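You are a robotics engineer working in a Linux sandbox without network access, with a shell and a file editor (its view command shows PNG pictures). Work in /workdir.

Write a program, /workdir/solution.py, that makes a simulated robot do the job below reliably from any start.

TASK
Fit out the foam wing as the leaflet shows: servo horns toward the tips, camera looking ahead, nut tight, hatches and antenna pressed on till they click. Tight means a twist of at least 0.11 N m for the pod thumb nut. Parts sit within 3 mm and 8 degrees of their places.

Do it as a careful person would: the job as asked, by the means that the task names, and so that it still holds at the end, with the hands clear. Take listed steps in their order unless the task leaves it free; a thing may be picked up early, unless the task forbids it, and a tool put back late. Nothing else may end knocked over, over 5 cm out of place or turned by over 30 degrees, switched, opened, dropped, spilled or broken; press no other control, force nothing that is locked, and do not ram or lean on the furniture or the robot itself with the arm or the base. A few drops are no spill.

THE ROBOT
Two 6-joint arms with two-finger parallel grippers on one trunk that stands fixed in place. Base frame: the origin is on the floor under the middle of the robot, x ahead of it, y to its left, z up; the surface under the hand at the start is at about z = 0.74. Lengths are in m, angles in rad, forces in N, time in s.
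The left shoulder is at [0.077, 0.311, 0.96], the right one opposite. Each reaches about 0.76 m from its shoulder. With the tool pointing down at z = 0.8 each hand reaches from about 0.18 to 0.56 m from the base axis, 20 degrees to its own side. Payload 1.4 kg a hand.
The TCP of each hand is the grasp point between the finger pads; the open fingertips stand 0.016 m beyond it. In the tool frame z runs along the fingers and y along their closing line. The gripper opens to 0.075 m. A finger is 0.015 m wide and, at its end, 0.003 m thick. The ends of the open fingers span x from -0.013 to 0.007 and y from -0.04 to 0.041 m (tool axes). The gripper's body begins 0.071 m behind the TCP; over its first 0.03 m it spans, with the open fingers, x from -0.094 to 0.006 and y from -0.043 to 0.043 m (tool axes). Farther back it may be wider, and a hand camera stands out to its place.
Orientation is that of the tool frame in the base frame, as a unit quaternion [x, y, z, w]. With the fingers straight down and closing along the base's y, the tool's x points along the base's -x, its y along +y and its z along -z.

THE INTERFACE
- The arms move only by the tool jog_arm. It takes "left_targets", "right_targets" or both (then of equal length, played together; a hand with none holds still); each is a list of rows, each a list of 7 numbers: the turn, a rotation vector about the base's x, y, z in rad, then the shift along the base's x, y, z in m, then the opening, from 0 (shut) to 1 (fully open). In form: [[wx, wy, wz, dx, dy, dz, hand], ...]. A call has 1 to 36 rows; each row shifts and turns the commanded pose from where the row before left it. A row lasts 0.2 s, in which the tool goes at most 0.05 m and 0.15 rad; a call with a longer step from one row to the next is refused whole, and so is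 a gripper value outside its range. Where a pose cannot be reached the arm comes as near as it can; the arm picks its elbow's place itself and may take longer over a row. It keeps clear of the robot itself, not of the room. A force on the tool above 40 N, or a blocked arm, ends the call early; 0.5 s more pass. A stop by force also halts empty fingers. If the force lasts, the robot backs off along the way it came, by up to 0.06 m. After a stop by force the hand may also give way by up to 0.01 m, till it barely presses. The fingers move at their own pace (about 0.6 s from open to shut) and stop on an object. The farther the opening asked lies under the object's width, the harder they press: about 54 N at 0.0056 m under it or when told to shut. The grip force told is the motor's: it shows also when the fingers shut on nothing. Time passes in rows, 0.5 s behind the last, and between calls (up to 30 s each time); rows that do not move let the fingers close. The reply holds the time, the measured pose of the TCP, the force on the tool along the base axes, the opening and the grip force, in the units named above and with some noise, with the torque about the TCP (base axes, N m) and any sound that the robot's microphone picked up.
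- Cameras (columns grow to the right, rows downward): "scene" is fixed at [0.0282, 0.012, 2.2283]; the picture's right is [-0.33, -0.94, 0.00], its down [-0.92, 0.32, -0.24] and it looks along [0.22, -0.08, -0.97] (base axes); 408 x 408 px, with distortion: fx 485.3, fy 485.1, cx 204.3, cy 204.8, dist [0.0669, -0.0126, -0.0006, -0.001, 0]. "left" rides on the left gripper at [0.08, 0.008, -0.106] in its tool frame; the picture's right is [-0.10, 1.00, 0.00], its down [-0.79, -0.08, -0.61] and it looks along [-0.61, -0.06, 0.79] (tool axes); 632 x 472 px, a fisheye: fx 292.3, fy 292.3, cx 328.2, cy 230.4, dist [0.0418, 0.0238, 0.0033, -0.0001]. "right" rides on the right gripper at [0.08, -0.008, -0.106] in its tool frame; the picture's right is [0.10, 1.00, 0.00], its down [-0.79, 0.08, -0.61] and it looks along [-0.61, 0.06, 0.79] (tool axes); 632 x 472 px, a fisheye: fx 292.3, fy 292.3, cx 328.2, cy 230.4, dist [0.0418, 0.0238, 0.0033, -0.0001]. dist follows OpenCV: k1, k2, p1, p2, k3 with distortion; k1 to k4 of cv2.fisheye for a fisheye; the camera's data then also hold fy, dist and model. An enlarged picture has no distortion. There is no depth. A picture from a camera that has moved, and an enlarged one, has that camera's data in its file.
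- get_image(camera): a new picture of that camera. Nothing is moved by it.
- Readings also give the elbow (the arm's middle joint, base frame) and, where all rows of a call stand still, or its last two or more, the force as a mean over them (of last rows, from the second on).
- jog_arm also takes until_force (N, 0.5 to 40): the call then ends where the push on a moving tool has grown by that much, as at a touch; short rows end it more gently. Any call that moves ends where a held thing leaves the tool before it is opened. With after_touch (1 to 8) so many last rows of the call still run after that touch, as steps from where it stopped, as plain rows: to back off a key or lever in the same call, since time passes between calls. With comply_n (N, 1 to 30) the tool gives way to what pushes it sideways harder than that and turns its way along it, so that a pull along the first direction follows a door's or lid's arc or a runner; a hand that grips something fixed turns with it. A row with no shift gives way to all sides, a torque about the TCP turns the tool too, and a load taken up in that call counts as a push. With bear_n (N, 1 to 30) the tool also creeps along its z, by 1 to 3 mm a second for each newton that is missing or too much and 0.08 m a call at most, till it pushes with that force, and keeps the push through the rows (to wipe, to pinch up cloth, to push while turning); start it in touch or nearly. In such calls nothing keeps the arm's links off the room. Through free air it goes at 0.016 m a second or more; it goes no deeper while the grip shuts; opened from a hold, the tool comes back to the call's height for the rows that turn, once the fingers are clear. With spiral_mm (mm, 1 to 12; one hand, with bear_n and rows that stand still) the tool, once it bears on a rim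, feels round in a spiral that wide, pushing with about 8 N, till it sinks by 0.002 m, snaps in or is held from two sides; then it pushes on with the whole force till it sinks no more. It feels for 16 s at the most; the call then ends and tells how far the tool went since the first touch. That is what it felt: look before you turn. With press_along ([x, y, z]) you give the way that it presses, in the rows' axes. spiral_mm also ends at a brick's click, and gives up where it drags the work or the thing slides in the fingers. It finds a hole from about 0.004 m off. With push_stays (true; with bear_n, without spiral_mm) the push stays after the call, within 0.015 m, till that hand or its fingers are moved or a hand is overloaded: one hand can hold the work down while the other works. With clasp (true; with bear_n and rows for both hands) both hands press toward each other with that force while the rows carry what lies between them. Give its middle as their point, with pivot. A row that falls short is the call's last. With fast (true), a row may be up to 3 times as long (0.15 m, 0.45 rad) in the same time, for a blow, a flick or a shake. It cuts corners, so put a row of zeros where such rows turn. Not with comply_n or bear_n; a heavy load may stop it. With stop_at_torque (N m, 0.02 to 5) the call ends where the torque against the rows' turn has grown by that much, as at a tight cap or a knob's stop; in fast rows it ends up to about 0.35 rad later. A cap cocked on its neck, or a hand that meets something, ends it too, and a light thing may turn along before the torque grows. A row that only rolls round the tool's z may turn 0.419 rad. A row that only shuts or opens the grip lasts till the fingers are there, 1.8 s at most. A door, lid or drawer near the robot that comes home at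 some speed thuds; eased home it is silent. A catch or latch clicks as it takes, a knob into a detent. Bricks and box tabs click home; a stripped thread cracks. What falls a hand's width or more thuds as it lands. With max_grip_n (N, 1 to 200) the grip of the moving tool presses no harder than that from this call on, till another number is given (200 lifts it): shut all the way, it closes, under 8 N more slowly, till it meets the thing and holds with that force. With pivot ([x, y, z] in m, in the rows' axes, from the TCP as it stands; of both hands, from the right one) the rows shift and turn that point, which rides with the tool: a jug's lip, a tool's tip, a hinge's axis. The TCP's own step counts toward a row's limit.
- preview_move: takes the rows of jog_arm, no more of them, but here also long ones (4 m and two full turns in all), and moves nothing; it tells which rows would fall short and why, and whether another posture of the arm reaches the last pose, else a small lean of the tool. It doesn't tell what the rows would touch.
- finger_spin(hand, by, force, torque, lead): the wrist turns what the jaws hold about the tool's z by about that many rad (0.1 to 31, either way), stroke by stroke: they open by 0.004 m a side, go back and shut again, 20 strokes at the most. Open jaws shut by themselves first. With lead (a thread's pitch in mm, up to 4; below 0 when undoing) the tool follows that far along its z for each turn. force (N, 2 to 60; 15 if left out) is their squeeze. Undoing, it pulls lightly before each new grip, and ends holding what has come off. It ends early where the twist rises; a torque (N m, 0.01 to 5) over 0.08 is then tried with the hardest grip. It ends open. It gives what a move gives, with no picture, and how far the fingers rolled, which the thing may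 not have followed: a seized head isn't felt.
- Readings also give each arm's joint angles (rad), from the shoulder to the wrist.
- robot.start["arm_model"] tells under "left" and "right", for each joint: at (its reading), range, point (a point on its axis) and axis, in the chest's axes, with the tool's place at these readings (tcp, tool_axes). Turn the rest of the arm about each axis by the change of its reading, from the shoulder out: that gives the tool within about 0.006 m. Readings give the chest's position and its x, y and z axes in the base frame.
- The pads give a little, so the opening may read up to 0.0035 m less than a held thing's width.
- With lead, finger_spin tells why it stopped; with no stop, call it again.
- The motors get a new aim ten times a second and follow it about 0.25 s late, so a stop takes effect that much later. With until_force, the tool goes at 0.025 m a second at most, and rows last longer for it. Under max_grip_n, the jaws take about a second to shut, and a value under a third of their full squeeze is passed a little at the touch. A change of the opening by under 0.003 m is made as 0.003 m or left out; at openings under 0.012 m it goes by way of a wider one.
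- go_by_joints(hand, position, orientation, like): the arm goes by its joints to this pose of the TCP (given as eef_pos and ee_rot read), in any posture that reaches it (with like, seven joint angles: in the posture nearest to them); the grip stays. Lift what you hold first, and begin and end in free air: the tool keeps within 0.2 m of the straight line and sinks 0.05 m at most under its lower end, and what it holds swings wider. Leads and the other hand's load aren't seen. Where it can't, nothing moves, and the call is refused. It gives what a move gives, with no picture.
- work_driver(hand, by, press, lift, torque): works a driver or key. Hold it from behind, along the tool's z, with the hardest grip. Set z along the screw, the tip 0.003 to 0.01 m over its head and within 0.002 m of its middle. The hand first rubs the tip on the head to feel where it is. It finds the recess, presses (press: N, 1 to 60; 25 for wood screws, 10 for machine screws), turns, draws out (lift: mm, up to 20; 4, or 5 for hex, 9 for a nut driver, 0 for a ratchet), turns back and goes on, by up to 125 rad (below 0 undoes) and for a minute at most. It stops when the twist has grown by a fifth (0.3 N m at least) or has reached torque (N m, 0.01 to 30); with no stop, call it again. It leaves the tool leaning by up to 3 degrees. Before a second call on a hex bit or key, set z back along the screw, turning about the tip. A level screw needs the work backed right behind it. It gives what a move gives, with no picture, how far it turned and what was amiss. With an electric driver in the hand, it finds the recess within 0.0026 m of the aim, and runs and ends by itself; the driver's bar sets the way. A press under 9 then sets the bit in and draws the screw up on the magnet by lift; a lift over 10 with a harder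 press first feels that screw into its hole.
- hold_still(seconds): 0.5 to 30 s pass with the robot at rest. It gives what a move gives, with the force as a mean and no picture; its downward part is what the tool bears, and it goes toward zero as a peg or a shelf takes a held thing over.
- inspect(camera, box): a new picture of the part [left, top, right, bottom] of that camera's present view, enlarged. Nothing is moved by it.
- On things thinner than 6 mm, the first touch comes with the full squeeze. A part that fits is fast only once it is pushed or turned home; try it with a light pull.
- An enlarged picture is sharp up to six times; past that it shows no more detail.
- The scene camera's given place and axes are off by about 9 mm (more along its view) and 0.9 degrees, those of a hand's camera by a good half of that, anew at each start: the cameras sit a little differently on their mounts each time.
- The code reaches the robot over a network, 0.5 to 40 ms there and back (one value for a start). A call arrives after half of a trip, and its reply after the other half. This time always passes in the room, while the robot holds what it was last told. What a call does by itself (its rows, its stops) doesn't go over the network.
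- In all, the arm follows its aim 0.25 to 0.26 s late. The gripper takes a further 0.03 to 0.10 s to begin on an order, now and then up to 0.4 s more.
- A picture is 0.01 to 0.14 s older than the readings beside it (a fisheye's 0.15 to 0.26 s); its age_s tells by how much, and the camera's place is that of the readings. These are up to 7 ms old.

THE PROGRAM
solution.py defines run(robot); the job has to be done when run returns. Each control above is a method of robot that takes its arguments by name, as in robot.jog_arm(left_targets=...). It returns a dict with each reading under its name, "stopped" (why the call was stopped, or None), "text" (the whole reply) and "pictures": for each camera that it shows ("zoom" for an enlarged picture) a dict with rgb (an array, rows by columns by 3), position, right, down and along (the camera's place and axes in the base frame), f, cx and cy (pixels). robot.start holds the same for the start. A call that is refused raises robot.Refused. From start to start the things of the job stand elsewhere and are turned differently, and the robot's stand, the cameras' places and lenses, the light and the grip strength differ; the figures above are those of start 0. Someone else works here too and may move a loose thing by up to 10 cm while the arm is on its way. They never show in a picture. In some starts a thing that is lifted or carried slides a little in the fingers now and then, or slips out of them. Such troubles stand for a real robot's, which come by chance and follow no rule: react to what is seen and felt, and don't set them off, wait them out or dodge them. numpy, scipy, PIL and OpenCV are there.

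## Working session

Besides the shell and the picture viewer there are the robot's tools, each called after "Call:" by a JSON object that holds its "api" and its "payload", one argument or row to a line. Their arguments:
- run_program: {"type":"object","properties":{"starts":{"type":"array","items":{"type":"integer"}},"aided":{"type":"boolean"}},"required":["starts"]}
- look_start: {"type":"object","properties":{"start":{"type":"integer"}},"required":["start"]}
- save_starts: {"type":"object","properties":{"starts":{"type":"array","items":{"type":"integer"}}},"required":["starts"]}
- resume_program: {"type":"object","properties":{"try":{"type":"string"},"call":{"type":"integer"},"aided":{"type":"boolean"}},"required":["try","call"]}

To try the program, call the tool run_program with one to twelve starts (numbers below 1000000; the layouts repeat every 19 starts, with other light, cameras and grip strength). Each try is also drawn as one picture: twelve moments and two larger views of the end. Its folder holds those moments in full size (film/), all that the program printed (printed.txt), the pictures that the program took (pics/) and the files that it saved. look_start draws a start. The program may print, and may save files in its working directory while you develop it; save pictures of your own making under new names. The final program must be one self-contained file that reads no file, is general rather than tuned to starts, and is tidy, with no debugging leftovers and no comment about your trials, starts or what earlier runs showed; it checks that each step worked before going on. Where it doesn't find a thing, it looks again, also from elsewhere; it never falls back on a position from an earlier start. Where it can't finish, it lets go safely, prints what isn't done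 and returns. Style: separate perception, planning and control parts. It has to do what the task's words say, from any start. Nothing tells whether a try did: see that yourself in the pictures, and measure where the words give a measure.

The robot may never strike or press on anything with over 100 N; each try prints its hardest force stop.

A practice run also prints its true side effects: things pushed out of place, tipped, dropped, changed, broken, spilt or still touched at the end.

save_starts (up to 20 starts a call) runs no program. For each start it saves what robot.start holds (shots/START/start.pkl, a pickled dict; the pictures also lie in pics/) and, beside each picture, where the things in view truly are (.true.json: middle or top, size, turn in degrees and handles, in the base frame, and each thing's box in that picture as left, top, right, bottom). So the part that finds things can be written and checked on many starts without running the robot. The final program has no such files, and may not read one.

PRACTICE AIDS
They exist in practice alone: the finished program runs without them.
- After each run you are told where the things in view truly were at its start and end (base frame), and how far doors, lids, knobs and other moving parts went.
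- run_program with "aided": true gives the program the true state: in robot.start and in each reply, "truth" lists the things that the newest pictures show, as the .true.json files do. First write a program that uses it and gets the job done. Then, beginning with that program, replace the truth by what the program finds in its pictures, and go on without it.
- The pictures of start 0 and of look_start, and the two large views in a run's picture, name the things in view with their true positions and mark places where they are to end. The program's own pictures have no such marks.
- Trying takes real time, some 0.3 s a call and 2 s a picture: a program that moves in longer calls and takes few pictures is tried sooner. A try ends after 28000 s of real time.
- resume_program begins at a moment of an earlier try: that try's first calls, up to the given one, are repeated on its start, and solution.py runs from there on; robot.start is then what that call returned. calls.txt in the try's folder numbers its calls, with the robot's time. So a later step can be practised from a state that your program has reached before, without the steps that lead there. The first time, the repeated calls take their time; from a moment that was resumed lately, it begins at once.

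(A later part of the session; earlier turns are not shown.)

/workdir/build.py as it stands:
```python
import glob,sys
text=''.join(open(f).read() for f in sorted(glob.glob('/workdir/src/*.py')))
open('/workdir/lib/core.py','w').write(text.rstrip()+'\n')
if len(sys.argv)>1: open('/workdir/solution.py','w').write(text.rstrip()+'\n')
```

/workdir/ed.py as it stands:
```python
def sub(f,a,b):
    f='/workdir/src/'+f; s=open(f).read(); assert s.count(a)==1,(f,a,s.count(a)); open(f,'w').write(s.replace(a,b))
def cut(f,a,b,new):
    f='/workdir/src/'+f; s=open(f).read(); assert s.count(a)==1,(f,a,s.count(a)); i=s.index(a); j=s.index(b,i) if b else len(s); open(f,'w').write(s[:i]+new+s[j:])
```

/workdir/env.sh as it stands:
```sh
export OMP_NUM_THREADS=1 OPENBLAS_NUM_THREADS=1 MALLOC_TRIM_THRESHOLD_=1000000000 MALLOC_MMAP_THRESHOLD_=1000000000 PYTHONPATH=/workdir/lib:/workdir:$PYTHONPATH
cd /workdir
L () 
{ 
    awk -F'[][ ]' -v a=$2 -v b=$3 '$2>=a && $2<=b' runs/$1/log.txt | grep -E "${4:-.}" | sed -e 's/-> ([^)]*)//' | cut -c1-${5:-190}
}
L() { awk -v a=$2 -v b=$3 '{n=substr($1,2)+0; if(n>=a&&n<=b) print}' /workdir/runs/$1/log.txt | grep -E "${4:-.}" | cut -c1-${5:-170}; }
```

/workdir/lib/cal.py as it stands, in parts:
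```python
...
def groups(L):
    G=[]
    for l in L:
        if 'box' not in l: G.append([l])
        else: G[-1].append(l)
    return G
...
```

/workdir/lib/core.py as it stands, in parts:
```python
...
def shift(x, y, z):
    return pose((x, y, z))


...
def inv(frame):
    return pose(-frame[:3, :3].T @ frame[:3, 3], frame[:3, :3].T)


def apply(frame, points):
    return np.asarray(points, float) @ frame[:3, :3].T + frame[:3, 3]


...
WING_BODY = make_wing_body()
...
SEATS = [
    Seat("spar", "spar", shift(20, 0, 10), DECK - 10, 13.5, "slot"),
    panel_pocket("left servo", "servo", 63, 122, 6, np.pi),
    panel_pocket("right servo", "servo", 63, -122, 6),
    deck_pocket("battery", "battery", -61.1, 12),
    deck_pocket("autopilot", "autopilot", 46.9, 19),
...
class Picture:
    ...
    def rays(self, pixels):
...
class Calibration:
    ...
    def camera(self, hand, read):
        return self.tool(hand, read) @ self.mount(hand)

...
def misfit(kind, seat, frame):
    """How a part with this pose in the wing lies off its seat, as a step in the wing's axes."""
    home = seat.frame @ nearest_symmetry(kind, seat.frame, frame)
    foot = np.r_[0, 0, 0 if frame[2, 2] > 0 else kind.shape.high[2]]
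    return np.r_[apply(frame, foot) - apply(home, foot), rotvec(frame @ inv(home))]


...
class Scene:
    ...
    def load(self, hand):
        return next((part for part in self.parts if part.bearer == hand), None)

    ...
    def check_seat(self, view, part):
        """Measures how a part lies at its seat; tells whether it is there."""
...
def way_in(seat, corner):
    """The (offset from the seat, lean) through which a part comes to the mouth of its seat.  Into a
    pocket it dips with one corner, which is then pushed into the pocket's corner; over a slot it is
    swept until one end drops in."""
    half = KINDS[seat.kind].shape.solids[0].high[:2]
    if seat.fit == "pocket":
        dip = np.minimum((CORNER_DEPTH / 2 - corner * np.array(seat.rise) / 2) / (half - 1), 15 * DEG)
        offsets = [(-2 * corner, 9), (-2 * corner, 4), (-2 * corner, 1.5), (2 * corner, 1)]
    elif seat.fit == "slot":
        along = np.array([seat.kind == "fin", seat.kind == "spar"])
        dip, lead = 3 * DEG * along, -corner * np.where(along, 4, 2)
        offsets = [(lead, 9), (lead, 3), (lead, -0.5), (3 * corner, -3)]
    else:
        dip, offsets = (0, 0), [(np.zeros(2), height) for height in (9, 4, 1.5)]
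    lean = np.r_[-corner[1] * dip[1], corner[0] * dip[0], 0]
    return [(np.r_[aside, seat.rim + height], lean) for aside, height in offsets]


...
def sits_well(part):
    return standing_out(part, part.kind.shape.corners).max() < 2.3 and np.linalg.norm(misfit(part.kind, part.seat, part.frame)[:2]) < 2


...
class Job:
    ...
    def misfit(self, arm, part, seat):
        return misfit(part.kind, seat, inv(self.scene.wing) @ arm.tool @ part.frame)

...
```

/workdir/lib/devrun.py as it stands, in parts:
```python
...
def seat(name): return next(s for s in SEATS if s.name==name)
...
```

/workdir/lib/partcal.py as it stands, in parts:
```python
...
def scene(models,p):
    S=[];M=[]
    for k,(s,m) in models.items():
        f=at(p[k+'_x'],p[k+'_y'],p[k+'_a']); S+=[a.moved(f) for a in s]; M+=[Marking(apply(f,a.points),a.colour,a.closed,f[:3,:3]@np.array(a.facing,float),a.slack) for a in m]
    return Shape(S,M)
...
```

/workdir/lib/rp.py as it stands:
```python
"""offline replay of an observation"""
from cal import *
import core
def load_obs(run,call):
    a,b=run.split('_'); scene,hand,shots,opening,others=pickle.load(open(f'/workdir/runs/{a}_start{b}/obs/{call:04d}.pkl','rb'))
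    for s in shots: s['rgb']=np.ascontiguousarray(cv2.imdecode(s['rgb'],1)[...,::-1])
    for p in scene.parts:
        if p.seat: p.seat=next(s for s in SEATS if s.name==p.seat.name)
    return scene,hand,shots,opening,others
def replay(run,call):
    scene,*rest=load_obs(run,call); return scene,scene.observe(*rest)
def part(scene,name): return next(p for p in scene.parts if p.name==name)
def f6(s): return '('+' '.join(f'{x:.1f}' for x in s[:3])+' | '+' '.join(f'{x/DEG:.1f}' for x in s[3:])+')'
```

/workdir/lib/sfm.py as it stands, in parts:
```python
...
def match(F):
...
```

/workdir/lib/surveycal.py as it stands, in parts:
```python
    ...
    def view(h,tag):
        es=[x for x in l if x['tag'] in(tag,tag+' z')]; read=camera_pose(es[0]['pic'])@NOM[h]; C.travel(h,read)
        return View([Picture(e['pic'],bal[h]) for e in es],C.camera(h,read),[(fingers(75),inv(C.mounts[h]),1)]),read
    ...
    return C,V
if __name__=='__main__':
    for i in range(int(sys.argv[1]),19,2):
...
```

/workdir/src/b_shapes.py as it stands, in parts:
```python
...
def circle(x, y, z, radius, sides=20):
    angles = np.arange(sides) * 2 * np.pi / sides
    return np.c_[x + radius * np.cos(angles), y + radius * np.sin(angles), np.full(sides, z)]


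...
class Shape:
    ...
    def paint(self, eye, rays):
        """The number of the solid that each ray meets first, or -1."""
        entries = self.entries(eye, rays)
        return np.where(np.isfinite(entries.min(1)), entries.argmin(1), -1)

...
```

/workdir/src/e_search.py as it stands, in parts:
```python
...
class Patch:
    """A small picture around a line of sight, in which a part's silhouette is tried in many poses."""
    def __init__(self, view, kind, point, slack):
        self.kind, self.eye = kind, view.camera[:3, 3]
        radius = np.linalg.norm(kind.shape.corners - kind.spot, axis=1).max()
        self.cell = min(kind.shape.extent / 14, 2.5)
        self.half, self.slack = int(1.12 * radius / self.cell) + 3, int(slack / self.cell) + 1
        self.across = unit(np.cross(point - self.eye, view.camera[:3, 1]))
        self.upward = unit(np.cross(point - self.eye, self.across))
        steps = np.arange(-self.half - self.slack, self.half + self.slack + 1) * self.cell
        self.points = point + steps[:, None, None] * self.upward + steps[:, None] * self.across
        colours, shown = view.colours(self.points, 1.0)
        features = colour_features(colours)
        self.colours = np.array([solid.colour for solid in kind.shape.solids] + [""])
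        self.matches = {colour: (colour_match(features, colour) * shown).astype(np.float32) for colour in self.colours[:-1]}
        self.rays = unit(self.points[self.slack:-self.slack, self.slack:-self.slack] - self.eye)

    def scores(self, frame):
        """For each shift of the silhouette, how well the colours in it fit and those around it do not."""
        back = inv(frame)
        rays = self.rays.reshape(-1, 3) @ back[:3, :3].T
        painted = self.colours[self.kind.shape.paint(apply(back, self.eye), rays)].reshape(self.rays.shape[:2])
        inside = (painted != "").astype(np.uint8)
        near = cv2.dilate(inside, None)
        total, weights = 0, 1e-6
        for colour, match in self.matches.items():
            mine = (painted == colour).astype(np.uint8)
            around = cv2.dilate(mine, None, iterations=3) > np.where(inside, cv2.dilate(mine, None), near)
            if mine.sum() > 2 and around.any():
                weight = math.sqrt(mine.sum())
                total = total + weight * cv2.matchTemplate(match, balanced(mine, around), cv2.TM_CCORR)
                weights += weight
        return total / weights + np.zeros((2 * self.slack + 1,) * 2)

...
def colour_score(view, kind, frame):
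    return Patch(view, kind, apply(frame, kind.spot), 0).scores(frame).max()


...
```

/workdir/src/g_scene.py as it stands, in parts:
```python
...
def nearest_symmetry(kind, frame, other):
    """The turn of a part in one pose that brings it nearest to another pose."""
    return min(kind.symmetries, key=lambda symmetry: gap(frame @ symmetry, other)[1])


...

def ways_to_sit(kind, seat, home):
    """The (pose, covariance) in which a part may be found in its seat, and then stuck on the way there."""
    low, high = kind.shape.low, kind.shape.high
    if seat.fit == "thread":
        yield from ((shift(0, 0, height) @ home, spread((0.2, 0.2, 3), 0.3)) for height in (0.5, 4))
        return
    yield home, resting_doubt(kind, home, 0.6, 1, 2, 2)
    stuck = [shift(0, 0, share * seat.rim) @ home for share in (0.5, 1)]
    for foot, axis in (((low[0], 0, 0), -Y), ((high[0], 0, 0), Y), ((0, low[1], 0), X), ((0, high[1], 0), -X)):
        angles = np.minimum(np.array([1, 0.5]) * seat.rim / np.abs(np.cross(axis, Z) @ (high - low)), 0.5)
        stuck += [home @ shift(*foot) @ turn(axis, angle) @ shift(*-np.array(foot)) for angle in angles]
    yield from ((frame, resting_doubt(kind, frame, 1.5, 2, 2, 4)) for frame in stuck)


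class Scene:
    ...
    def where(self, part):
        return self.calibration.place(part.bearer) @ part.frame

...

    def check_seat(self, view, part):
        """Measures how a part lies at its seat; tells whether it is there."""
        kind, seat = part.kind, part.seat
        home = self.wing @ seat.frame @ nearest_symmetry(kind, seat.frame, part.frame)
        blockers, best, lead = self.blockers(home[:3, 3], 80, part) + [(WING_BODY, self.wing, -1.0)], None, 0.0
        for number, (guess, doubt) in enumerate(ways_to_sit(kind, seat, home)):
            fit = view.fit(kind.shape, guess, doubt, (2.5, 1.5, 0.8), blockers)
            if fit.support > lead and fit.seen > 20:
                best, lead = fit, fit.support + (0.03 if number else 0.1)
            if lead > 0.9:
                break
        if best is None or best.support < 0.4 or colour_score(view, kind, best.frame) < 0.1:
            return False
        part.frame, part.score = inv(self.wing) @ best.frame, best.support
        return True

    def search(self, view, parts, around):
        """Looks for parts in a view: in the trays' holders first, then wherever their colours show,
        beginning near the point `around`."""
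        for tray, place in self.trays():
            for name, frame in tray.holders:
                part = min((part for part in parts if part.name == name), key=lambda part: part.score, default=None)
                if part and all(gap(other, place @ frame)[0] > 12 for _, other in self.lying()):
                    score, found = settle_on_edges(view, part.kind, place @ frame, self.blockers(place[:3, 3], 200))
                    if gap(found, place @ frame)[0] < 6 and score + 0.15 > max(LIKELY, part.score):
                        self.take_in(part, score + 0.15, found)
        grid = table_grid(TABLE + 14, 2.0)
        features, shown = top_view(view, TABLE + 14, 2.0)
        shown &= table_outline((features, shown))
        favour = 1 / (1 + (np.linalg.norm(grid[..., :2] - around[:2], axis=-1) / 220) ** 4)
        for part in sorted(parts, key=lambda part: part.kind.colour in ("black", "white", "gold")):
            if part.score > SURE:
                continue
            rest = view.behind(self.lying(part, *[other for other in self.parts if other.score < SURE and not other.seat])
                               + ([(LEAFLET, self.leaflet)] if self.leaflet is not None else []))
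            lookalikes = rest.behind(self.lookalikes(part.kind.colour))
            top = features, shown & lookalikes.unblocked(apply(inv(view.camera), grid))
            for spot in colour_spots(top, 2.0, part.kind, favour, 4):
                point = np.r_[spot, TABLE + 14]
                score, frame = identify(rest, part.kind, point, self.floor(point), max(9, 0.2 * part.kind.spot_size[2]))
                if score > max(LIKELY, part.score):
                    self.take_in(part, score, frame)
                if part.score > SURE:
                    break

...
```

```bash
cd /workdir; source env.sh; sed -n 1,40p src/e_search.py; sed -n 150,166p src/e_search.py; sed -n 262,273p src/e_search.py; grep -n "def paint" -B22 -A10 src/b_shapes.py; head -12 t14.py t15.py t16.py | cut -c1-160; cat lib/devrun.py
```

```text
# ======================================================================================
# Perception: searching a view for the wing, the trays and the parts
# ======================================================================================


@dataclass
class View:
    """The pictures that one hand's camera took from one place."""
    pictures: list
    camera: np.ndarray          # the camera's pose in the base frame, as well as it is known
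    blockers: list              # the hand and its load, as (shape, pose in the camera's frame, margin)
    hand: str = None
    read: np.ndarray = None     # the tool's pose as the arm read it

    def behind(self, things):
        """The same view, less what these (shape, pose) cover."""
        extra = [(shape, inv(self.camera) @ frame, 0) for shape, frame in things]
        return View(self.pictures, self.camera, self.blockers + extra, self.hand, self.read)

    def colours(self, points, blur=0.7):
        """The colours at points of the base frame, and whether these are in sight."""
        local = apply(inv(self.camera), points).reshape(-1, points.shape[-2], 3)
        colours, shown = np.zeros(local.shape, np.float32), np.zeros(local.shape[:2], bool)
        for picture in sorted(self.pictures, key=lambda picture: picture.focal[0]):
            holds = picture.holds(local, 1)
            colours[holds] = picture.sample(local, blur)[holds]
            shown |= holds
        return colours.reshape(points.shape), (shown & self.unblocked(local)).reshape(points.shape[:-1])

    def free(self):
        """A map over the directions of sight: 1 where the blockers leave the view free."""
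        mask = np.ones((640, 640), np.uint8)
        for shape, frame, _ in self.blockers:
            for solid in shape.solids:
                ends = solid.corners[solid.edges[:, :2]]
                points = np.vstack([ends[:, 0] + t * (ends[:, 1] - ends[:, 0]) for t in (0, 0.3, 0.7, 1)])
                cv2.fillConvexPoly(mask, cv2.convexHull(sight_map(apply(frame, points)).round().astype(np.int32)), 0)
        return cv2.erode(mask, None)

    peaks = peaks[np.argsort(-(strength * favour)[tuple(peaks.T)])[:count]]
    return peaks * cell + (WORK_AREA[0], WORK_AREA[2])


class Patch:
    """A small picture around a line of sight, in which a part's silhouette is tried in many poses."""

    def __init__(self, view, kind, point, slack):
        self.kind, self.eye = kind, view.camera[:3, 3]
        radius = np.linalg.norm(kind.shape.corners - kind.spot, axis=1).max()
        self.cell = min(kind.shape.extent / 14, 2.5)
        self.half, self.slack = int(1.12 * radius / self.cell) + 3, int(slack / self.cell) + 1
        self.across = unit(np.cross(point - self.eye, view.camera[:3, 1]))
        self.upward = unit(np.cross(point - self.eye, self.across))
        steps = np.arange(-self.half - self.slack, self.half + self.slack + 1) * self.cell
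        self.points = point + steps[:, None, None] * self.upward + steps[:, None] * self.across
        colours, shown = view.colours(self.points, 1.0)

def lettering_contrast(view, kind, frame):
    """How strongly print shows where a part in this pose has its lettering, or None if that is out of sight."""
    a, b = kind.lettering
    x, y = np.meshgrid(np.arange(-a, a, 0.4), np.arange(-b, b, 0.4))
    points = apply(frame, np.stack([x, y, np.full_like(x, kind.shape.high[2])], -1))
    colours, shown = view.colours(points)
    if unit(view.camera[:3, 3] - points.mean((0, 1))) @ frame[:3, 2] < 0.3 or shown.mean() < 0.7:
        return None
    brightness = np.log(colours + 10)
    detail = np.abs(brightness - cv2.GaussianBlur(brightness, (0, 0), 4)).max(-1)
    return float(np.percentile(detail[shown], 75))
128-        outward = np.where(marking[:, None], np.cross(along, n1), n1 + n2)
129-        normal *= np.where(dot(normal, outward) < 0, -1, 1)[:, None]
130-        face1, face2 = -dot(n1, ray), -dot(n2, ray)
131-        outline = (face1 > 0) != (face2 > 0)
132-        crease = self.sharp[edge] & (np.minimum(face1, face2) > 0.15)
133-        points += self.radius[edge][:, None] * np.where(crease[:, None], unit(n1 + n2), normal)
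134-        shows = np.where(marking, face1 > 0.2, outline | crease) & (np.abs(dot(along, ray)) < 0.97)
135-        return points, along, normal, shows, crease
136-
137-    def entries(self, eye, rays, margin=0.0):
138-        """For each ray and each solid, how far from the eye the ray enters it; infinite if it passes by."""
139-        slope = rays @ self.normals.T
140-        reach = (self.offsets + margin - self.normals @ eye) / np.where(np.abs(slope) < 1e-9, 1e-9, slope)
141-        enters = np.maximum.reduceat(np.where(slope <= -1e-9, reach, 0), self.first_plane, axis=1)
142-        leaves = np.minimum.reduceat(np.where(slope > -1e-9, reach, np.inf), self.first_plane, axis=1)
143-        return np.where(enters < leaves, enters, np.inf)
144-
145-    def hides(self, eye, points, margin=0.0, short=0.4):
146-        """For each point and each solid, whether the solid lies between the eye and the point."""
147-        distance = np.linalg.norm(points - eye, axis=1, keepdims=True)
148-        return self.entries(eye, (points - eye) / distance, margin) < distance - short
149-
150:    def paint(self, eye, rays):
151-        """The number of the solid that each ray meets first, or -1."""
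152-        entries = self.entries(eye, rays)
153-        return np.where(np.isfinite(entries.min(1)), entries.argmin(1), -1)
154-
155-    def clearance(self, points):
156-        """Roughly the distance of each point from the shape; negative inside."""
157-        heights = points @ self.normals.T - self.offsets
158-        return np.maximum.reduceat(heights, self.first_plane, axis=1).min(1)
159-
160-
==> t14.py <==
from core import *
import pickle,re
D=[]
for s in (0,1):
    hand,K,out=pickle.load(open(f'runs/029_start{s}/prev.pkl','rb'))
    for T,op,t in out:
        if 'row 1' in t or t.startswith('REF'): continue
        m=re.search(r"row 2: the arm would meet the robot's body; short by ([\d.]+) m and ([\d.]+)",t)
        if m: D.append((K,shift(-190+1000*float(m[1]),0,0)@T,op,True,float(m[2])))
        elif 'every row' in t: D.append((K,shift(-190,0,0)@T,op,False,0))
print(len(D),sum(d[3] for d in D))
pickle.dump(D,open('prevD.pkl','wb'))

==> t15.py <==
from rp import *
import glob,devrun
from devrun import tl
def show(c): print(c.seat.name if c.seat else 'table','%.1f'%c.cost,*([tl(c.take),'>',tl(c.leave),np.round(c.leave.frame[:3,3]),np.round(c.leave.frame[:3,2],1)]
for run,n,name,st in (('028_12',57,'antenna','antenna'),('028_4',74,'motor driver','motor driver')):
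    scene,view=replay(run,n); pl=Planner(scene); p=part(scene,name); s=next(s for s in SEATS if s.name==st)
    for i in range(4):
        t=time.time(); c=core.Planner.plan(pl,p,s); print('%.0fs'%(time.time()-t),end=' '); show(c)
        if not c.take or c.seat: break
        scene.lay(p,c.leave.frame@c.leave.symmetry)

==> t16.py <==
from core import *
import pickle
from truthscene import truth_scene
for i in range(19):
    st=pickle.load(open(f'shots/{i}/start.pkl','rb')); sh=st['pictures']['scene']; C=camera_pose(sh)
    K=np.array([[sh['f'],0,sh['cx']],[0,sh.get('fy',sh['f']),sh['cy']],[0,0,1]])
    xs=np.arange(100,1000,2.); ys=np.arange(-900,800,2.); G=np.stack(np.meshgrid(xs,ys,[740.],indexing='ij'),-1).reshape(-1,3)
    uv=cv2.projectPoints(apply(inv(C),G),np.zeros(3),np.zeros(3),K,np.array(sh['dist']))[0].reshape(len(xs),len(ys),2).astype(np.float32)
    im=cv2.remap(sh['rgb'],uv[...,0],uv[...,1],1).astype(float)
    sc=truth_scene(i); sc=sc[0] if isinstance(sc,tuple) else sc; W=sc.wing; tr=[f for _,f in sc.trays()]
    g=(im[...,1]>1.15*im[...,0])&(im[...,1]>im[...,2])
    g=cv2.morphologyEx(g.astype(np.uint8),cv2.MORPH_OPEN,np.ones((5,5)))
"""development wrapper: logging, annotated pictures, checkpoints"""
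import core, os, traceback, glob, resource
from cal import *
from core import Rig, Arm, Job
T0=time.time(); ST=dict(calls=0,t=0,n=0,rig=None,verbose=True)
def log(*a):
    with open('log.txt','a') as f: print(f"[{ST['calls']} {ST['t']:.0f}s]",*a,file=f)
def guarded(fn):
    def run(robot):
        try: fn(robot)
        except Exception: log(traceback.format_exc()); print('CRASH',traceback.format_exc()[-300:])
    return run
def f6(s): return '('+' '.join(f'{x:.1f}' for x in s[:3])+' | '+' '.join(f'{x/DEG:.1f}' for x in s[3:])+')'
def f3(s): return '('+' '.join(f'{x:.1f}' for x in s)+')'
def wrap_method(cls,name):
    def deco(fn):
        orig=getattr(cls,name); setattr(cls,name,lambda self,*a,**k:fn(orig,self,*a,**k))
    return deco
@wrap_method(Rig,'call')
def _(orig,rig,control,**k):
    if time.time()-T0>ST.get('cap',3600): raise SystemError('time cap')
    ST['calls']+=1; r=orig(rig,control,**k)
    if 't' in r: ST['t']=r['t']
    if 'truth' in r: ST['truth']=r['truth']
    if control not in('get_image','inspect'):
        h=k.get('hand') or ('left' if 'left_targets' in k else 'right'); a=rig.arms[h]; rows=np.array(k.get(h+'_targets',[[0]*7]))
        extra=[l for l in r['text'].split('\n') if not l.startswith(('left_','right_','t:','chest','truth')) and 'joints allow' not in l]
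        log(h[0].upper(),control[:6] if control!='jog_arm' else f'{len(rows)}r',f3(rows[:,3:6].sum(0)*1000),'->',f3(a.tool[:3,3]),'F',f3(a.force),f'w{a.width:.1f}','Tz %.2f'%r[h+'_wrist_torque'][2] if 'stop_at_torque' in k else '',rel(h),{x:y for x,y in k.items() if 'targets' not in x} or '',' '.join(extra)[:400])
    return r
def snapshot(view,scene,tag='',extra=[]):
    items=[(WING,scene.wing)]*('wing' in scene.calibration.known)+[(TRAY,f) for _,f in scene.trays()]+scene.lying()+extra
    items=[(s,inv(view.camera)@f) for s,f in items]; p=scene.load(view.hand); ims=[]
    for pic in view.pictures:
        im=draw(pic,items,1,view.blockers)
        own=[(b[0],b[1]) for b in view.blockers]
        im=draw(pic,own[:1],1,view.blockers[1:],im=im); im=draw(pic,own[1:],1,view.blockers[:1],im=im)
        ims.append(np.pad(im,((0,632-im.shape[0]),(0,632-im.shape[1]),(0,0))) if im.shape[0]<632 else im[:632,:632])
    os.makedirs('an',exist_ok=True); cv2.imwrite(f"an/{ST['calls']:04d}{tag}.jpg",np.hstack(ims)[...,::-1],[cv2.IMWRITE_JPEG_QUALITY,88])
@wrap_method(Scene,'observe')
def _(orig,scene,hand,shots,opening,others):
    p=scene.load(hand); before=p and p.frame; C=scene.calibration; read=camera_pose(shots[-1])@inv(scene.nominal_mounts[hand]); rel0=inv(scene.wing)@C.tool(hand,read)
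    os.makedirs('obs',exist_ok=True); pickle.dump((scene,hand,[{k:v for k,v in s.items() if k!='rgb'}|{'rgb':cv2.imencode('.jpg',s['rgb'][...,::-1],[1,97])[1]} for s in shots],opening,others),open(f"obs/{ST['calls']:04d}.pkl",'wb'))
    v=orig(scene,hand,shots,opening,others); rel1=inv(scene.wing)@C.tool(hand,read); ST['view']=v
    log('look',hand[0].upper(),'wing' if scene.wing_seen else 'NO WING',f6(np.r_[rel1[:3,3]-rel0[:3,3],rotvec(rel1@inv(rel0))]),*(['load %.2f'%p.score,f6(as_step(p.frame@inv(before))),rel(hand),true_rel(p.name,ST['seat'].frame[:3,3]) if rel(hand) else ''] if p else []))
    snapshot(v,scene); return v
@wrap_method(Scene,'locate')
def _(orig,scene,view,part,*a,**k):
    b=scene.where(part); t=time.time(); ok=orig(scene,view,part,*a,**k); log('locate %.1fs'%(time.time()-t),part.name,ok,'%.2f'%part.score,f6(as_step(inv(b)@scene.where(part))),'up %.2f'%scene.where(part)[2,2],'oriented',part.oriented)
    snapshot(view,scene); return ok
_lc=core.lettering_contrast
def lc(view,kind,frame):
    c=_lc(view,kind,frame)
    if c is not None: log('lettering',kind.colour,'up %.1f'%frame[2,2],'%.3f'%c)
    return c
core.lettering_contrast=lc
@wrap_method(Scene,'check_seat')
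def _(orig,scene,view,part):
    r=orig(scene,view,part); log('SEAT',part.seat.name,r,'out %.1f'%standing_out(part,part.kind.shape.corners).max(),'%.2f'%part.score,f6(misfit(part.kind,part.seat,part.frame)),true_rel(part.name,part.seat.frame[:3,3])); snapshot(view,scene); return r
@wrap_method(Scene,'watch_load')
def _(orig,scene,view,part,tool):
    b=part.frame; r=orig(scene,view,part,tool); log('watch',r,f6(as_step(inv(PADS)@part.frame@inv(b)@PADS))); snapshot(view,scene,extra=[(part.kind.shape,tool@part.frame)]); return r
@wrap_method(Scene,'search')
def _(orig,scene,view,parts,*a,**k):
    t=time.time(); orig(scene,view,parts,*a,**k); log('search %.0fs'%(time.time()-t),' '.join(f"{p.name[:5]}:{p.score:.2f}"+('*' if p.bearer and p.frame[2,2]<0.95 else '') for p in parts)); snapshot(view,scene)
def tl(h): return '%s tilt %.0f head %.0f open %.0f short %.1f'%(h.hand,np.arccos(min(-h.tool[2,2],1))/DEG,heading(h.tool@inv(DOWNWARD))/DEG,h.opening,h.short)
@wrap_method(Planner,'plan')
def _(orig,pl,part,seat,*a,**k):
    t=time.time(); c=orig(pl,part,seat,*a,**k)
    log('plan %.1fs'%(time.time()-t),seat.name,c.seat.name if c.seat else 'table','%.1f'%c.cost,*([tl(c.take),'>',tl(c.leave),'tip',f3(apply(c.take.grasp,(0,0,TIP))),'w',c.take.width] if c.take else [])); return c
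Job.note=lambda job,text:log('NOTE',text)
def rel(h):
    job=ST.get('job'); p=job and job.scene.load(h)
    if not p or not ST.get('seat'): return ''
    m=min((job.misfit(job.arms[h],p,s) for s in SEATS if s.kind==p.name),key=lambda m:np.linalg.norm(m[:3]))
    return 'rel '+f6(m) if np.linalg.norm(m[:2])<30 else ''
def checkpoint(job,tag):
    rig=job.rig; robot,rig.robot=rig.robot,None; reply=rig.reply; rig.reply={k:v for k,v in reply.items() if k!='pictures'}
    os.makedirs('cp',exist_ok=True); pickle.dump(job,open(f"cp/{ST['calls']:04d}_{tag.replace(' ','_')}.pkl",'wb')); rig.robot=robot
    log('=====',tag,'real %.0fs cpu %.0fs mem %d'%(time.time()-T0,time.process_time(),resource.getrusage(0).ru_maxrss/1024))
@wrap_method(Job,'fit')
def _(orig,job,seat,*a,**k):
    checkpoint(job,seat.name); ST['seat']=seat; ST['job']=job; return orig(job,seat,*a,**k)
def resume(robot,path):
    job=pickle.load(open(path,'rb')); job.rig.robot=robot; ST['calls']=int(os.path.basename(path)[:4])
    if 'left_eef_pos' in robot.start: job.rig.reply=robot.start
    for p in job.scene.parts:
        if p.seat: p.seat=seat(p.seat.name)
    job.done=[seat(s.name) for s in job.done]; ST['job']=job
    return job
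def seat(name): return next(s for s in SEATS if s.name==name)
def true_rel(kind,near=None):
    T=ST.get('truth')
    if not T: return ''
    w=next((t for t in T if t['name']=='foam wing'),None) or ST.get('wing_truth')
    if not w: return 'no wing'
    ST['wing_truth']=w; W=shift(w['centre'][0]*1000,w['centre'][1]*1000,740)@turn(Z,(w['yaw']+90)*DEG)
    c=[t for t in T if NAMES.get(t['name'])==kind]
    if not c: return 'not in truth'
    t=min(c,key=lambda t:np.linalg.norm(apply(inv(W),np.array(t['centre'])*1000)-(near if near is not None else 0)))
    return 'TRUE %s yaw %.0f tilt %.0f z %s'%(f3(apply(inv(W),np.array(t['centre'])*1000)+(2,0,0)),wrap(t['yaw']-w['yaw'],360),t['tilt'],[round(z*1000-740) for z in t['foot_top_z']])
@wrap_method(Job,'hover')
def _(orig,job,arm,part,seat):
    r=orig(job,arm,part,seat)
    if seat.fit in('thread','click'): checkpoint(job,'over '+seat.name)
    return r
@wrap_method(Job,'run_down')
def _(orig,job,arm,part,height,stalled):
    checkpoint(job,'nut %.1f'%height)
    r=orig(job,arm,part,height,stalled); log('run_down',r); return r
```

```bash
cd /workdir; source env.sh; cat > t17.py <<'E'
# replay all seat checks that have a truth; compare
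from rp import *
import re,glob,sys,os
def cases():
    for f in sorted(glob.glob('runs/0[23]*_start*/log.txt')):
        d=f.split('/')[1]; run=d.replace('start','')
        for l in open(f):
            m=re.match(r'\[(\d+) \S+ SEAT (.*?) (True|False) .*TRUE \((\S+) (\S+) (\S+)\) yaw (\S+) tilt (\S+) z \[(\S+), (\S+)\]',l)
            if m and os.path.exists(f'runs/{d}/obs/{int(m[1]):04d}.pkl'): yield run,int(m[1]),m[2],[float(x) for x in m.groups()[3:]]
C=list(cases())
if __name__=='__main__':
    print(len(C)); import collections; print(collections.Counter(c[2] for c in C))
    out=[]
    for run,n,name,t in C:
        try: scene,view=replay(run,n)
        except Exception as e: print(run,n,repr(e)[:80]); continue
        p=next((p for p in scene.parts if p.seat and p.seat.name==name),None)
        if p: out.append((run,n,name,t,scene,view,p))
        for pic in view.pictures: pic.blurred={}
        pickle.dump(out[-1],open(f'/tmp/seat_{run}_{n}.pkl','wb')); out=[]
E
time python3 t17.py | tail; ls /tmp/seat_* | wc -l; du -sh /tmp/seat_* | head -1
```

```text
95
Counter({'tail hatch': 27, 'motor pod': 13, 'video transmitter': 11, 'camera': 10, 'right servo': 9, 'left fin': 6, 'nose hatch': 4, 'right fin': 4, 'left servo': 3, 'motor driver': 3, 'radio receiver': 2, 'autopilot': 2, 'battery': 1})
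95
8.1M	/tmp/seat_026_0_383.pkl
real	0m50.395s
user	0m43.729s
sys	0m5.843s
```

```bash
cd /workdir; source env.sh; cat > t18.py <<'E'
from rp import *
import glob,sys
rows=[]
for f in sorted(glob.glob('/tmp/seat_*.pkl')):
    run,n,name,t,scene,view,p=pickle.load(open(f,'rb')); p.seat=next(s for s in SEATS if s.name==name); k=p.kind
    t0=time.time(); r=scene.check_seat(view,p); dt=time.time()-t0
    c=apply(p.frame,k.shape.corners); top=c[:,2].max(); hc=apply(p.seat.frame,k.shape.corners); mid=(c.min(0)+c.max(0))/2; hm=(hc.min(0)+hc.max(0))/2
    tout=t[6]-hc[:,2].max(); txy=np.array(t[:2])-hm[:2]
    good=r and sits_well(p); tgood=tout<2.5 and min(t[4],abs(180-t[4]))<6 and np.linalg.norm(txy)<4.5
    flag='' if good==tgood and (not r or abs(top-t[6])<2.2) else '<<< FALSE OK' if good and not tgood else '<< miss' if tgood and not good else '< pose'
    if flag or len(sys.argv)>1: print(run,n,name,r,'%.2f'%p.score,f6(misfit(k,p.seat,p.frame)),'top %.1f'%(top-hc[:,2].max()),'| true top %.1f xy %s tilt %.0f'%(tout,np.round(txy),t[4]),flag)
    rows.append((dt,flag))
import collections; print(collections.Counter(r[1] for r in rows),'mean t %.2f'%np.mean([r[0] for r in rows]))
E
python3 t18.py
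```

```text
026_13 352 tail hatch True 0.55 (0.2 -0.9 1.7 | -2.1 -0.6 -1.4) top 2.8 | true top 0.0 xy [0. 0.] tilt 0 << miss
026_13 366 tail hatch True 0.57 (0.2 -0.9 1.8 | -2.1 -0.6 -1.3) top 2.9 | true top 0.0 xy [0. 1.] tilt 0 << miss
026_6 422 tail hatch True 0.55 (0.3 -1.2 2.3 | -2.6 -0.8 -1.0) top 3.7 | true top 0.0 xy [0. 1.] tilt 0 << miss
026_6 58 video transmitter True 0.67 (0.7 0.4 1.7 | 8.6 -2.0 -0.4) top 1.8 | true top 0.0 xy [1. 0.] tilt 0 << miss
027_13 149 tail hatch True 0.77 (-1.0 0.1 1.4 | 0.4 2.5 0.2) top 2.6 | true top 1.0 xy [ 1. -0.] tilt 0 << miss
027_13 174 tail hatch True 0.69 (-1.1 -1.5 -0.8 | -2.3 -1.7 1.0) top 0.8 | true top 3.0 xy [-0. -0.] tilt 2 <<< FALSE OK
027_2 124 video transmitter True 0.69 (-0.6 0.5 2.2 | -0.6 1.1 0.3) top 2.2 | true top -1.0 xy [ 0. -0.] tilt 0 << miss
027_9 225 camera True 0.63 (1.3 -3.6 4.2 | -25.9 -2.4 0.3) top 3.6 | true top 6.1 xy [1. 2.] tilt 32 < pose
027_9 228 camera True 0.65 (0.7 -2.0 1.1 | -28.3 -0.5 0.8) top 0.2 | true top 6.1 xy [1. 2.] tilt 32 < pose
027_9 239 camera True 0.69 (1.3 -5.0 3.2 | -32.3 -1.3 0.0) top 2.0 | true top 6.1 xy [1. 2.] tilt 32 < pose
027_9 242 camera True 0.65 (0.8 -3.4 1.4 | -23.0 1.1 1.6) top 0.8 | true top 6.1 xy [1. 2.] tilt 32 < pose
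027_9 246 camera True 0.66 (0.9 -5.1 4.1 | -30.6 -0.7 0.6) top 3.0 | true top 6.1 xy [1. 2.] tilt 32 < pose
030_11 166 right servo True 0.82 (2.8 0.1 3.9 | 0.3 -20.8 0.0) top 3.0 | true top 6.0 xy [-2. -1.] tilt 21 < pose
030_11 170 right servo True 0.79 (0.3 0.3 2.8 | 0.7 -6.0 1.9) top 2.8 | true top 6.0 xy [-2. -1.] tilt 21 < pose
030_11 184 right servo True 0.85 (2.2 0.7 2.0 | 0.6 -20.4 0.4) top 1.1 | true top 6.0 xy [-2. -0.] tilt 22 < pose
030_11 195 right servo True 0.85 (1.9 0.2 4.0 | -0.1 -16.5 0.1) top 3.5 | true top 6.0 xy [-2. -0.] tilt 21 < pose
030_11 198 right servo True 0.85 (2.2 0.9 2.1 | 0.3 -20.2 0.2) top 1.2 | true top 6.0 xy [-2. -0.] tilt 21 < pose
030_4 106 motor driver True 0.87 (-1.1 0.3 -4.1 | -0.1 -0.5 0.1) top -4.1 | true top 8.0 xy [-6. -4.] tilt 180 <<< FALSE OK
030_4 92 motor driver True 0.78 (-2.5 -0.3 3.3 | 0.7 -27.6 0.0) top 3.8 | true top 8.0 xy [-6. -5.] tilt 180 < pose
030_4 95 motor driver True 0.60 (-1.3 0.2 1.6 | -0.6 -15.9 0.3) top 2.4 | true top 8.0 xy [-6. -5.] tilt 180 < pose
Counter({'': 75, '< pose': 12, '<< miss': 6, '<<< FALSE OK': 2}) mean t 0.54
```

```bash
cd /workdir; source env.sh; python3 - <<'E'
from ed import *
sub('b_shapes.py','''    def paint(self, eye, rays):
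        """The number of the solid that each ray meets first, or -1."""
        entries = self.entries(eye, rays)
        return np.where(np.isfinite(entries.min(1)), entries.argmin(1), -1)''','''    def paint(self, eye, rays, depths=np.inf):
        """The number of the solid that each ray meets first within its depth, or -1."""
        entries = self.entries(eye, rays)
        return np.where(entries.min(1) < depths, entries.argmin(1), -1)''')
sub('e_search.py','''    """A small picture around a line of sight, in which a part's silhouette is tried in many poses."""

    def __init__(self, view, kind, point, slack):''','''    """A small picture around a line of sight, in which a part's silhouette is tried in many poses.
    `covers` are the (shape, pose) that may hide some of the part."""

    def __init__(self, view, kind, point, slack, covers=()):''')
sub('e_search.py','''self.slack:-self.slack] - self.eye)
''','''self.slack:-self.slack] - self.eye)
        self.depths = np.inf
        for shape, frame in covers:
            entries = shape.entries(apply(inv(frame), self.eye), self.rays.reshape(-1, 3) @ frame[:3, :3])
            self.depths = np.minimum(self.depths, entries.min(1) + 1)
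''')
sub('e_search.py','paint(apply(back, self.eye), rays)]','paint(apply(back, self.eye), rays, self.depths)]')
cut('g_scene.py','    def check_seat','    def search','''    def check_seat(self, view, part):
        """Measures how a part lies at its seat; tells whether it is there."""
        kind, seat = part.kind, part.seat
        home = self.wing @ seat.frame @ nearest_symmetry(kind, seat.frame, part.frame)
        blockers, best, lead = self.blockers(home[:3, 3], 80, part) + [(WING_BODY, self.wing, -1.0)], None, 0.0
        patch = Patch(view, kind, apply(home, kind.spot) + 3 * Z, 0, [blocker[:2] for blocker in blockers])
        for number, (guess, doubt) in enumerate(ways_to_sit(kind, seat, home, view.camera[:3, 3])):
            fit = view.fit(kind.shape, guess, doubt, (2.5, 1.5, 0.8), blockers)
            colour = patch.scores(fit.frame).max()
            sunk = max(apply(home, kind.shape.corners)[:, 2].min() - apply(fit.frame, kind.shape.corners)[:, 2].min() - 1.5, 0)
            merit = fit.support + COLW * colour - 0.05 * sunk
            part.log = getattr(part, 'log', []) + [(round(fit.support, 2), round(colour, 2), round(sunk, 1))]
            if merit > lead and fit.support > 0.4 and colour > 0.1 and fit.seen > 20:
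                best, lead = fit, merit + (0.02 if number else HOMEW)
            if lead > 0.9 + 0.85 * COLW:
                break
        if best is not None:
            part.frame, part.score = inv(self.wing) @ best.frame, best.support
        return best is not None

''')
sub('g_scene.py','def ways_to_sit(kind, seat, home):','COLW, HOMEW = 1.0, 0.12\n\n\ndef ways_to_sit(kind, seat, home, eye):')
sub('g_scene.py','''    for foot, axis in''','''    if seat.fit == "pocket":
        sight = eye - home[:3, 3]
        stuck += [shift(*aside, seat.rim) @ home for aside in (seat.rim * sight[:2] / sight[2], (5, 0), (-5, 0), (0, 5), (0, -5))]
    for foot, axis in''')
E
python3 build.py; sed -i 's/if flag or len(sys.argv)>1: print(\(.*\),flag)$/if flag or len(sys.argv)>1: print(\1,flag,*([" ".join("%.2f\/%.2f"%x[:2] for x in p.log[:9])] if "<<" in flag else []))/' t18.py; python3 t18.py
```

```text
026_0 405 tail hatch True 0.55 (-0.1 -0.9 1.4 | -3.1 0.5 -0.2) top 2.7 | true top 0.0 xy [0. 0.] tilt 0 << miss 0.55/0.60 0.58/0.60 0.65/0.64 0.58/0.60 0.58/0.60 0.66/0.62 0.66/0.62 0.54/0.60 0.55/0.61
026_13 352 tail hatch True 0.55 (0.2 -0.9 1.7 | -2.1 -0.6 -1.4) top 2.8 | true top 0.0 xy [0. 0.] tilt 0 << miss 0.55/0.63 0.55/0.63 0.52/0.63 0.53/0.65 0.55/0.63 0.55/0.63 0.55/0.63 0.53/0.63 0.55/0.63
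026_13 366 tail hatch True 0.57 (0.2 -0.9 1.8 | -2.1 -0.6 -1.3) top 2.9 | true top 0.0 xy [0. 1.] tilt 0 << miss 0.57/0.58 0.57/0.58 0.56/0.58 0.54/0.60 0.57/0.58 0.56/0.58 0.56/0.58 0.56/0.58 0.56/0.58
026_6 422 tail hatch True 0.55 (0.3 -1.2 2.3 | -2.6 -0.8 -1.0) top 3.7 | true top 0.0 xy [0. 1.] tilt 0 << miss 0.55/0.54 0.55/0.54 0.55/0.54 0.55/0.54 0.55/0.54 0.55/0.54 0.55/0.54 0.55/0.54 0.55/0.54
027_13 149 tail hatch True 0.77 (-1.0 0.1 1.4 | 0.4 2.5 0.2) top 2.6 | true top 1.0 xy [ 1. -0.] tilt 0 << miss 0.77/0.88
027_13 174 tail hatch True 0.53 (-1.1 -0.4 -1.0 | 0.4 -1.4 0.3) top -0.2 | true top 3.0 xy [-0. -0.] tilt 2 <<< FALSE OK 0.53/0.77 0.69/0.76 0.48/0.76 0.69/0.76 0.69/0.76 0.69/0.76 0.69/0.76 0.69/0.76 0.69/0.76
027_2 124 video transmitter True 0.69 (-0.6 0.5 2.2 | -0.6 1.1 0.3) top 2.2 | true top -1.0 xy [ 0. -0.] tilt 0 << miss 0.69/0.85 0.67/0.81 0.65/0.77 0.64/0.75 0.40/0.46 0.47/0.79 0.40/0.61 0.54/0.74 0.60/0.75
027_9 225 camera True 0.63 (1.3 -3.6 4.2 | -25.9 -2.4 0.3) top 3.6 | true top 6.1 xy [1. 2.] tilt 32 < pose
027_9 228 camera True 0.65 (0.7 -2.0 1.1 | -28.3 -0.5 0.8) top 0.2 | true top 6.1 xy [1. 2.] tilt 32 < pose
027_9 239 camera True 0.69 (1.3 -5.0 3.2 | -32.3 -1.3 0.0) top 2.0 | true top 6.1 xy [1. 2.] tilt 32 < pose
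027_9 242 camera True 0.65 (0.8 -3.4 1.4 | -23.0 1.1 1.6) top 0.8 | true top 6.1 xy [1. 2.] tilt 32 < pose
027_9 246 camera True 0.66 (0.9 -5.1 4.1 | -30.6 -0.7 0.6) top 3.0 | true top 6.1 xy [1. 2.] tilt 32 < pose
030_11 166 right servo True 0.82 (2.8 0.1 3.9 | 0.3 -20.8 0.0) top 3.0 | true top 6.0 xy [-2. -1.] tilt 21 < pose
030_11 170 right servo True 0.79 (0.3 0.3 2.8 | 0.7 -6.0 1.9) top 2.8 | true top 6.0 xy [-2. -1.] tilt 21 < pose
030_11 184 right servo True 0.85 (2.2 0.7 2.0 | 0.6 -20.4 0.4) top 1.1 | true top 6.0 xy [-2. -0.] tilt 22 < pose
030_11 198 right servo True 0.85 (2.2 0.9 2.1 | 0.3 -20.2 0.2) top 1.2 | true top 6.0 xy [-2. -0.] tilt 21 < pose
030_4 106 motor driver True 0.87 (-1.1 0.3 -4.1 | -0.1 -0.5 0.1) top -4.1 | true top 8.0 xy [-6. -4.] tilt 180 <<< FALSE OK 0.87/0.93
030_4 92 motor driver True 0.72 (-2.0 -0.3 1.8 | 0.5 -14.5 -0.0) top 2.5 | true top 8.0 xy [-6. -5.] tilt 180 < pose
030_4 95 motor driver True 0.60 (-1.3 0.2 1.6 | -0.6 -15.9 0.3) top 2.4 | true top 8.0 xy [-6. -5.] tilt 180 < pose
Counter({'': 76, '< pose': 11, '<< miss': 6, '<<< FALSE OK': 2}) mean t 0.71
```

```bash
cd /workdir; source env.sh; python3 - <<'E'
from ed import *
sub('b_shapes.py','''    def paint(self, eye, rays, depths=np.inf):
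        """The number of the solid that each ray meets first within its depth, or -1."""
        entries = self.entries(eye, rays)
        return np.where(entries.min(1) < depths, entries.argmin(1), -1)''','''    def paint(self, eye, rays):
        """The number of the solid that each ray meets first, or -1."""
        entries = self.entries(eye, rays)
        return np.where(np.isfinite(entries.min(1)), entries.argmin(1), -1)''')
sub('e_search.py','''    """A small picture around a line of sight, in which a part's silhouette is tried in many poses.
    `covers` are the (shape, pose) that may hide some of the part."""

    def __init__(self, view, kind, point, slack, covers=()):''','''    """A small picture around a line of sight, in which a part's silhouette is tried in many poses."""

    def __init__(self, view, kind, point, slack):''')
sub('e_search.py','''        self.depths = np.inf
        for shape, frame in covers:
            entries = shape.entries(apply(inv(frame), self.eye), self.rays.reshape(-1, 3) @ frame[:3, :3])
            self.depths = np.minimum(self.depths, entries.min(1) + 1)
''','')
sub('e_search.py','paint(apply(back, self.eye), rays, self.depths)]','paint(apply(back, self.eye), rays)]')
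cut('g_scene.py','    def check_seat','    def search','''    def check_seat(self, view, part):
        """Measures how a part lies at its seat; tells whether it is there."""
        kind, seat = part.kind, part.seat
        home = self.wing @ seat.frame @ nearest_symmetry(kind, seat.frame, part.frame)
        blockers, best, lead = self.blockers(home[:3, 3], 80, part) + [(WING_BODY, self.wing, -1.0)], None, 0.0
        for number, (guess, doubt) in enumerate(ways_to_sit(kind, seat, home, view.camera[:3, 3])):
            fit = view.fit(kind.shape, guess, doubt, (2.5, 1.5, 0.8), blockers)
            sunk = apply(inv(home) @ fit.frame, kind.centre)[2] < kind.centre[2] - 2.5
            if fit.support > lead and fit.seen > 20 and (seat.fit == "thread" or not sunk):
                best, lead = fit, fit.support + (0.03 if number else 0.1)
            if lead > 0.9:
                break
        if best is None or best.support < 0.4 or colour_score(view, kind, best.frame) < 0.1:
            return False
        part.frame, part.score = inv(self.wing) @ best.frame, best.support
        return True

''')
sub('g_scene.py','COLW, HOMEW = 1.0, 0.12\n\n\n','')
sub('g_scene.py','''        stuck += [shift(*aside, seat.rim) @ home for aside in (seat.rim * sight[:2] / sight[2], (5, 0), (-5, 0), (0, 5), (0, -5))]
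''','''        stuck += [shift(*aside, seat.rim) @ home for aside in [seat.rim * sight[:2] / sight[2], *circle(0, 0, 0, 6, 8)[:, :2]]]
''')
E
python3 build.py; sed -i 's/,\*(\[" ".join.*$/)/' t18.py; python3 t18.py
```

```text
026_13 352 tail hatch True 0.55 (0.2 -0.9 1.7 | -2.1 -0.6 -1.4) top 2.8 | true top 0.0 xy [0. 0.] tilt 0 << miss
026_13 366 tail hatch True 0.57 (0.2 -0.9 1.8 | -2.1 -0.6 -1.3) top 2.9 | true top 0.0 xy [0. 1.] tilt 0 << miss
026_6 422 tail hatch True 0.55 (0.3 -1.2 2.3 | -2.6 -0.8 -1.0) top 3.7 | true top 0.0 xy [0. 1.] tilt 0 << miss
026_6 58 video transmitter True 0.67 (0.7 0.4 1.7 | 8.6 -2.0 -0.4) top 1.8 | true top 0.0 xy [1. 0.] tilt 0 << miss
027_13 149 tail hatch True 0.77 (-1.0 0.1 1.4 | 0.4 2.5 0.2) top 2.6 | true top 1.0 xy [ 1. -0.] tilt 0 << miss
027_13 174 tail hatch True 0.69 (-1.1 -1.5 -0.8 | -2.3 -1.7 1.0) top 0.8 | true top 3.0 xy [-0. -0.] tilt 2 <<< FALSE OK
027_2 124 video transmitter True 0.69 (-0.6 0.5 2.2 | -0.6 1.1 0.3) top 2.2 | true top -1.0 xy [ 0. -0.] tilt 0 << miss
027_9 225 camera True 0.63 (1.3 -3.6 4.2 | -25.9 -2.4 0.3) top 3.6 | true top 6.1 xy [1. 2.] tilt 32 < pose
027_9 228 camera True 0.65 (0.7 -2.0 1.1 | -28.3 -0.5 0.8) top 0.2 | true top 6.1 xy [1. 2.] tilt 32 < pose
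027_9 239 camera True 0.69 (1.3 -5.0 3.2 | -32.3 -1.3 0.0) top 2.0 | true top 6.1 xy [1. 2.] tilt 32 < pose
027_9 242 camera True 0.65 (0.8 -3.4 1.4 | -23.0 1.1 1.6) top 0.8 | true top 6.1 xy [1. 2.] tilt 32 < pose
027_9 246 camera True 0.66 (0.9 -5.1 4.1 | -30.6 -0.7 0.6) top 3.0 | true top 6.1 xy [1. 2.] tilt 32 < pose
030_11 166 right servo True 0.82 (2.8 0.1 3.9 | 0.3 -20.8 0.0) top 3.0 | true top 6.0 xy [-2. -1.] tilt 21 < pose
030_11 170 right servo True 0.79 (0.3 0.3 2.8 | 0.7 -6.0 1.9) top 2.8 | true top 6.0 xy [-2. -1.] tilt 21 < pose
030_11 184 right servo True 0.85 (2.2 0.7 2.0 | 0.6 -20.4 0.4) top 1.1 | true top 6.0 xy [-2. -0.] tilt 22 < pose
030_11 195 right servo True 0.85 (1.9 0.2 4.0 | -0.1 -16.5 0.1) top 3.5 | true top 6.0 xy [-2. -0.] tilt 21 < pose
030_11 198 right servo True 0.85 (2.2 0.9 2.1 | 0.3 -20.2 0.2) top 1.2 | true top 6.0 xy [-2. -0.] tilt 21 < pose
Counter({'': 78, '< pose': 10, '<< miss': 6, '<<< FALSE OK': 1}) mean t 0.74
```

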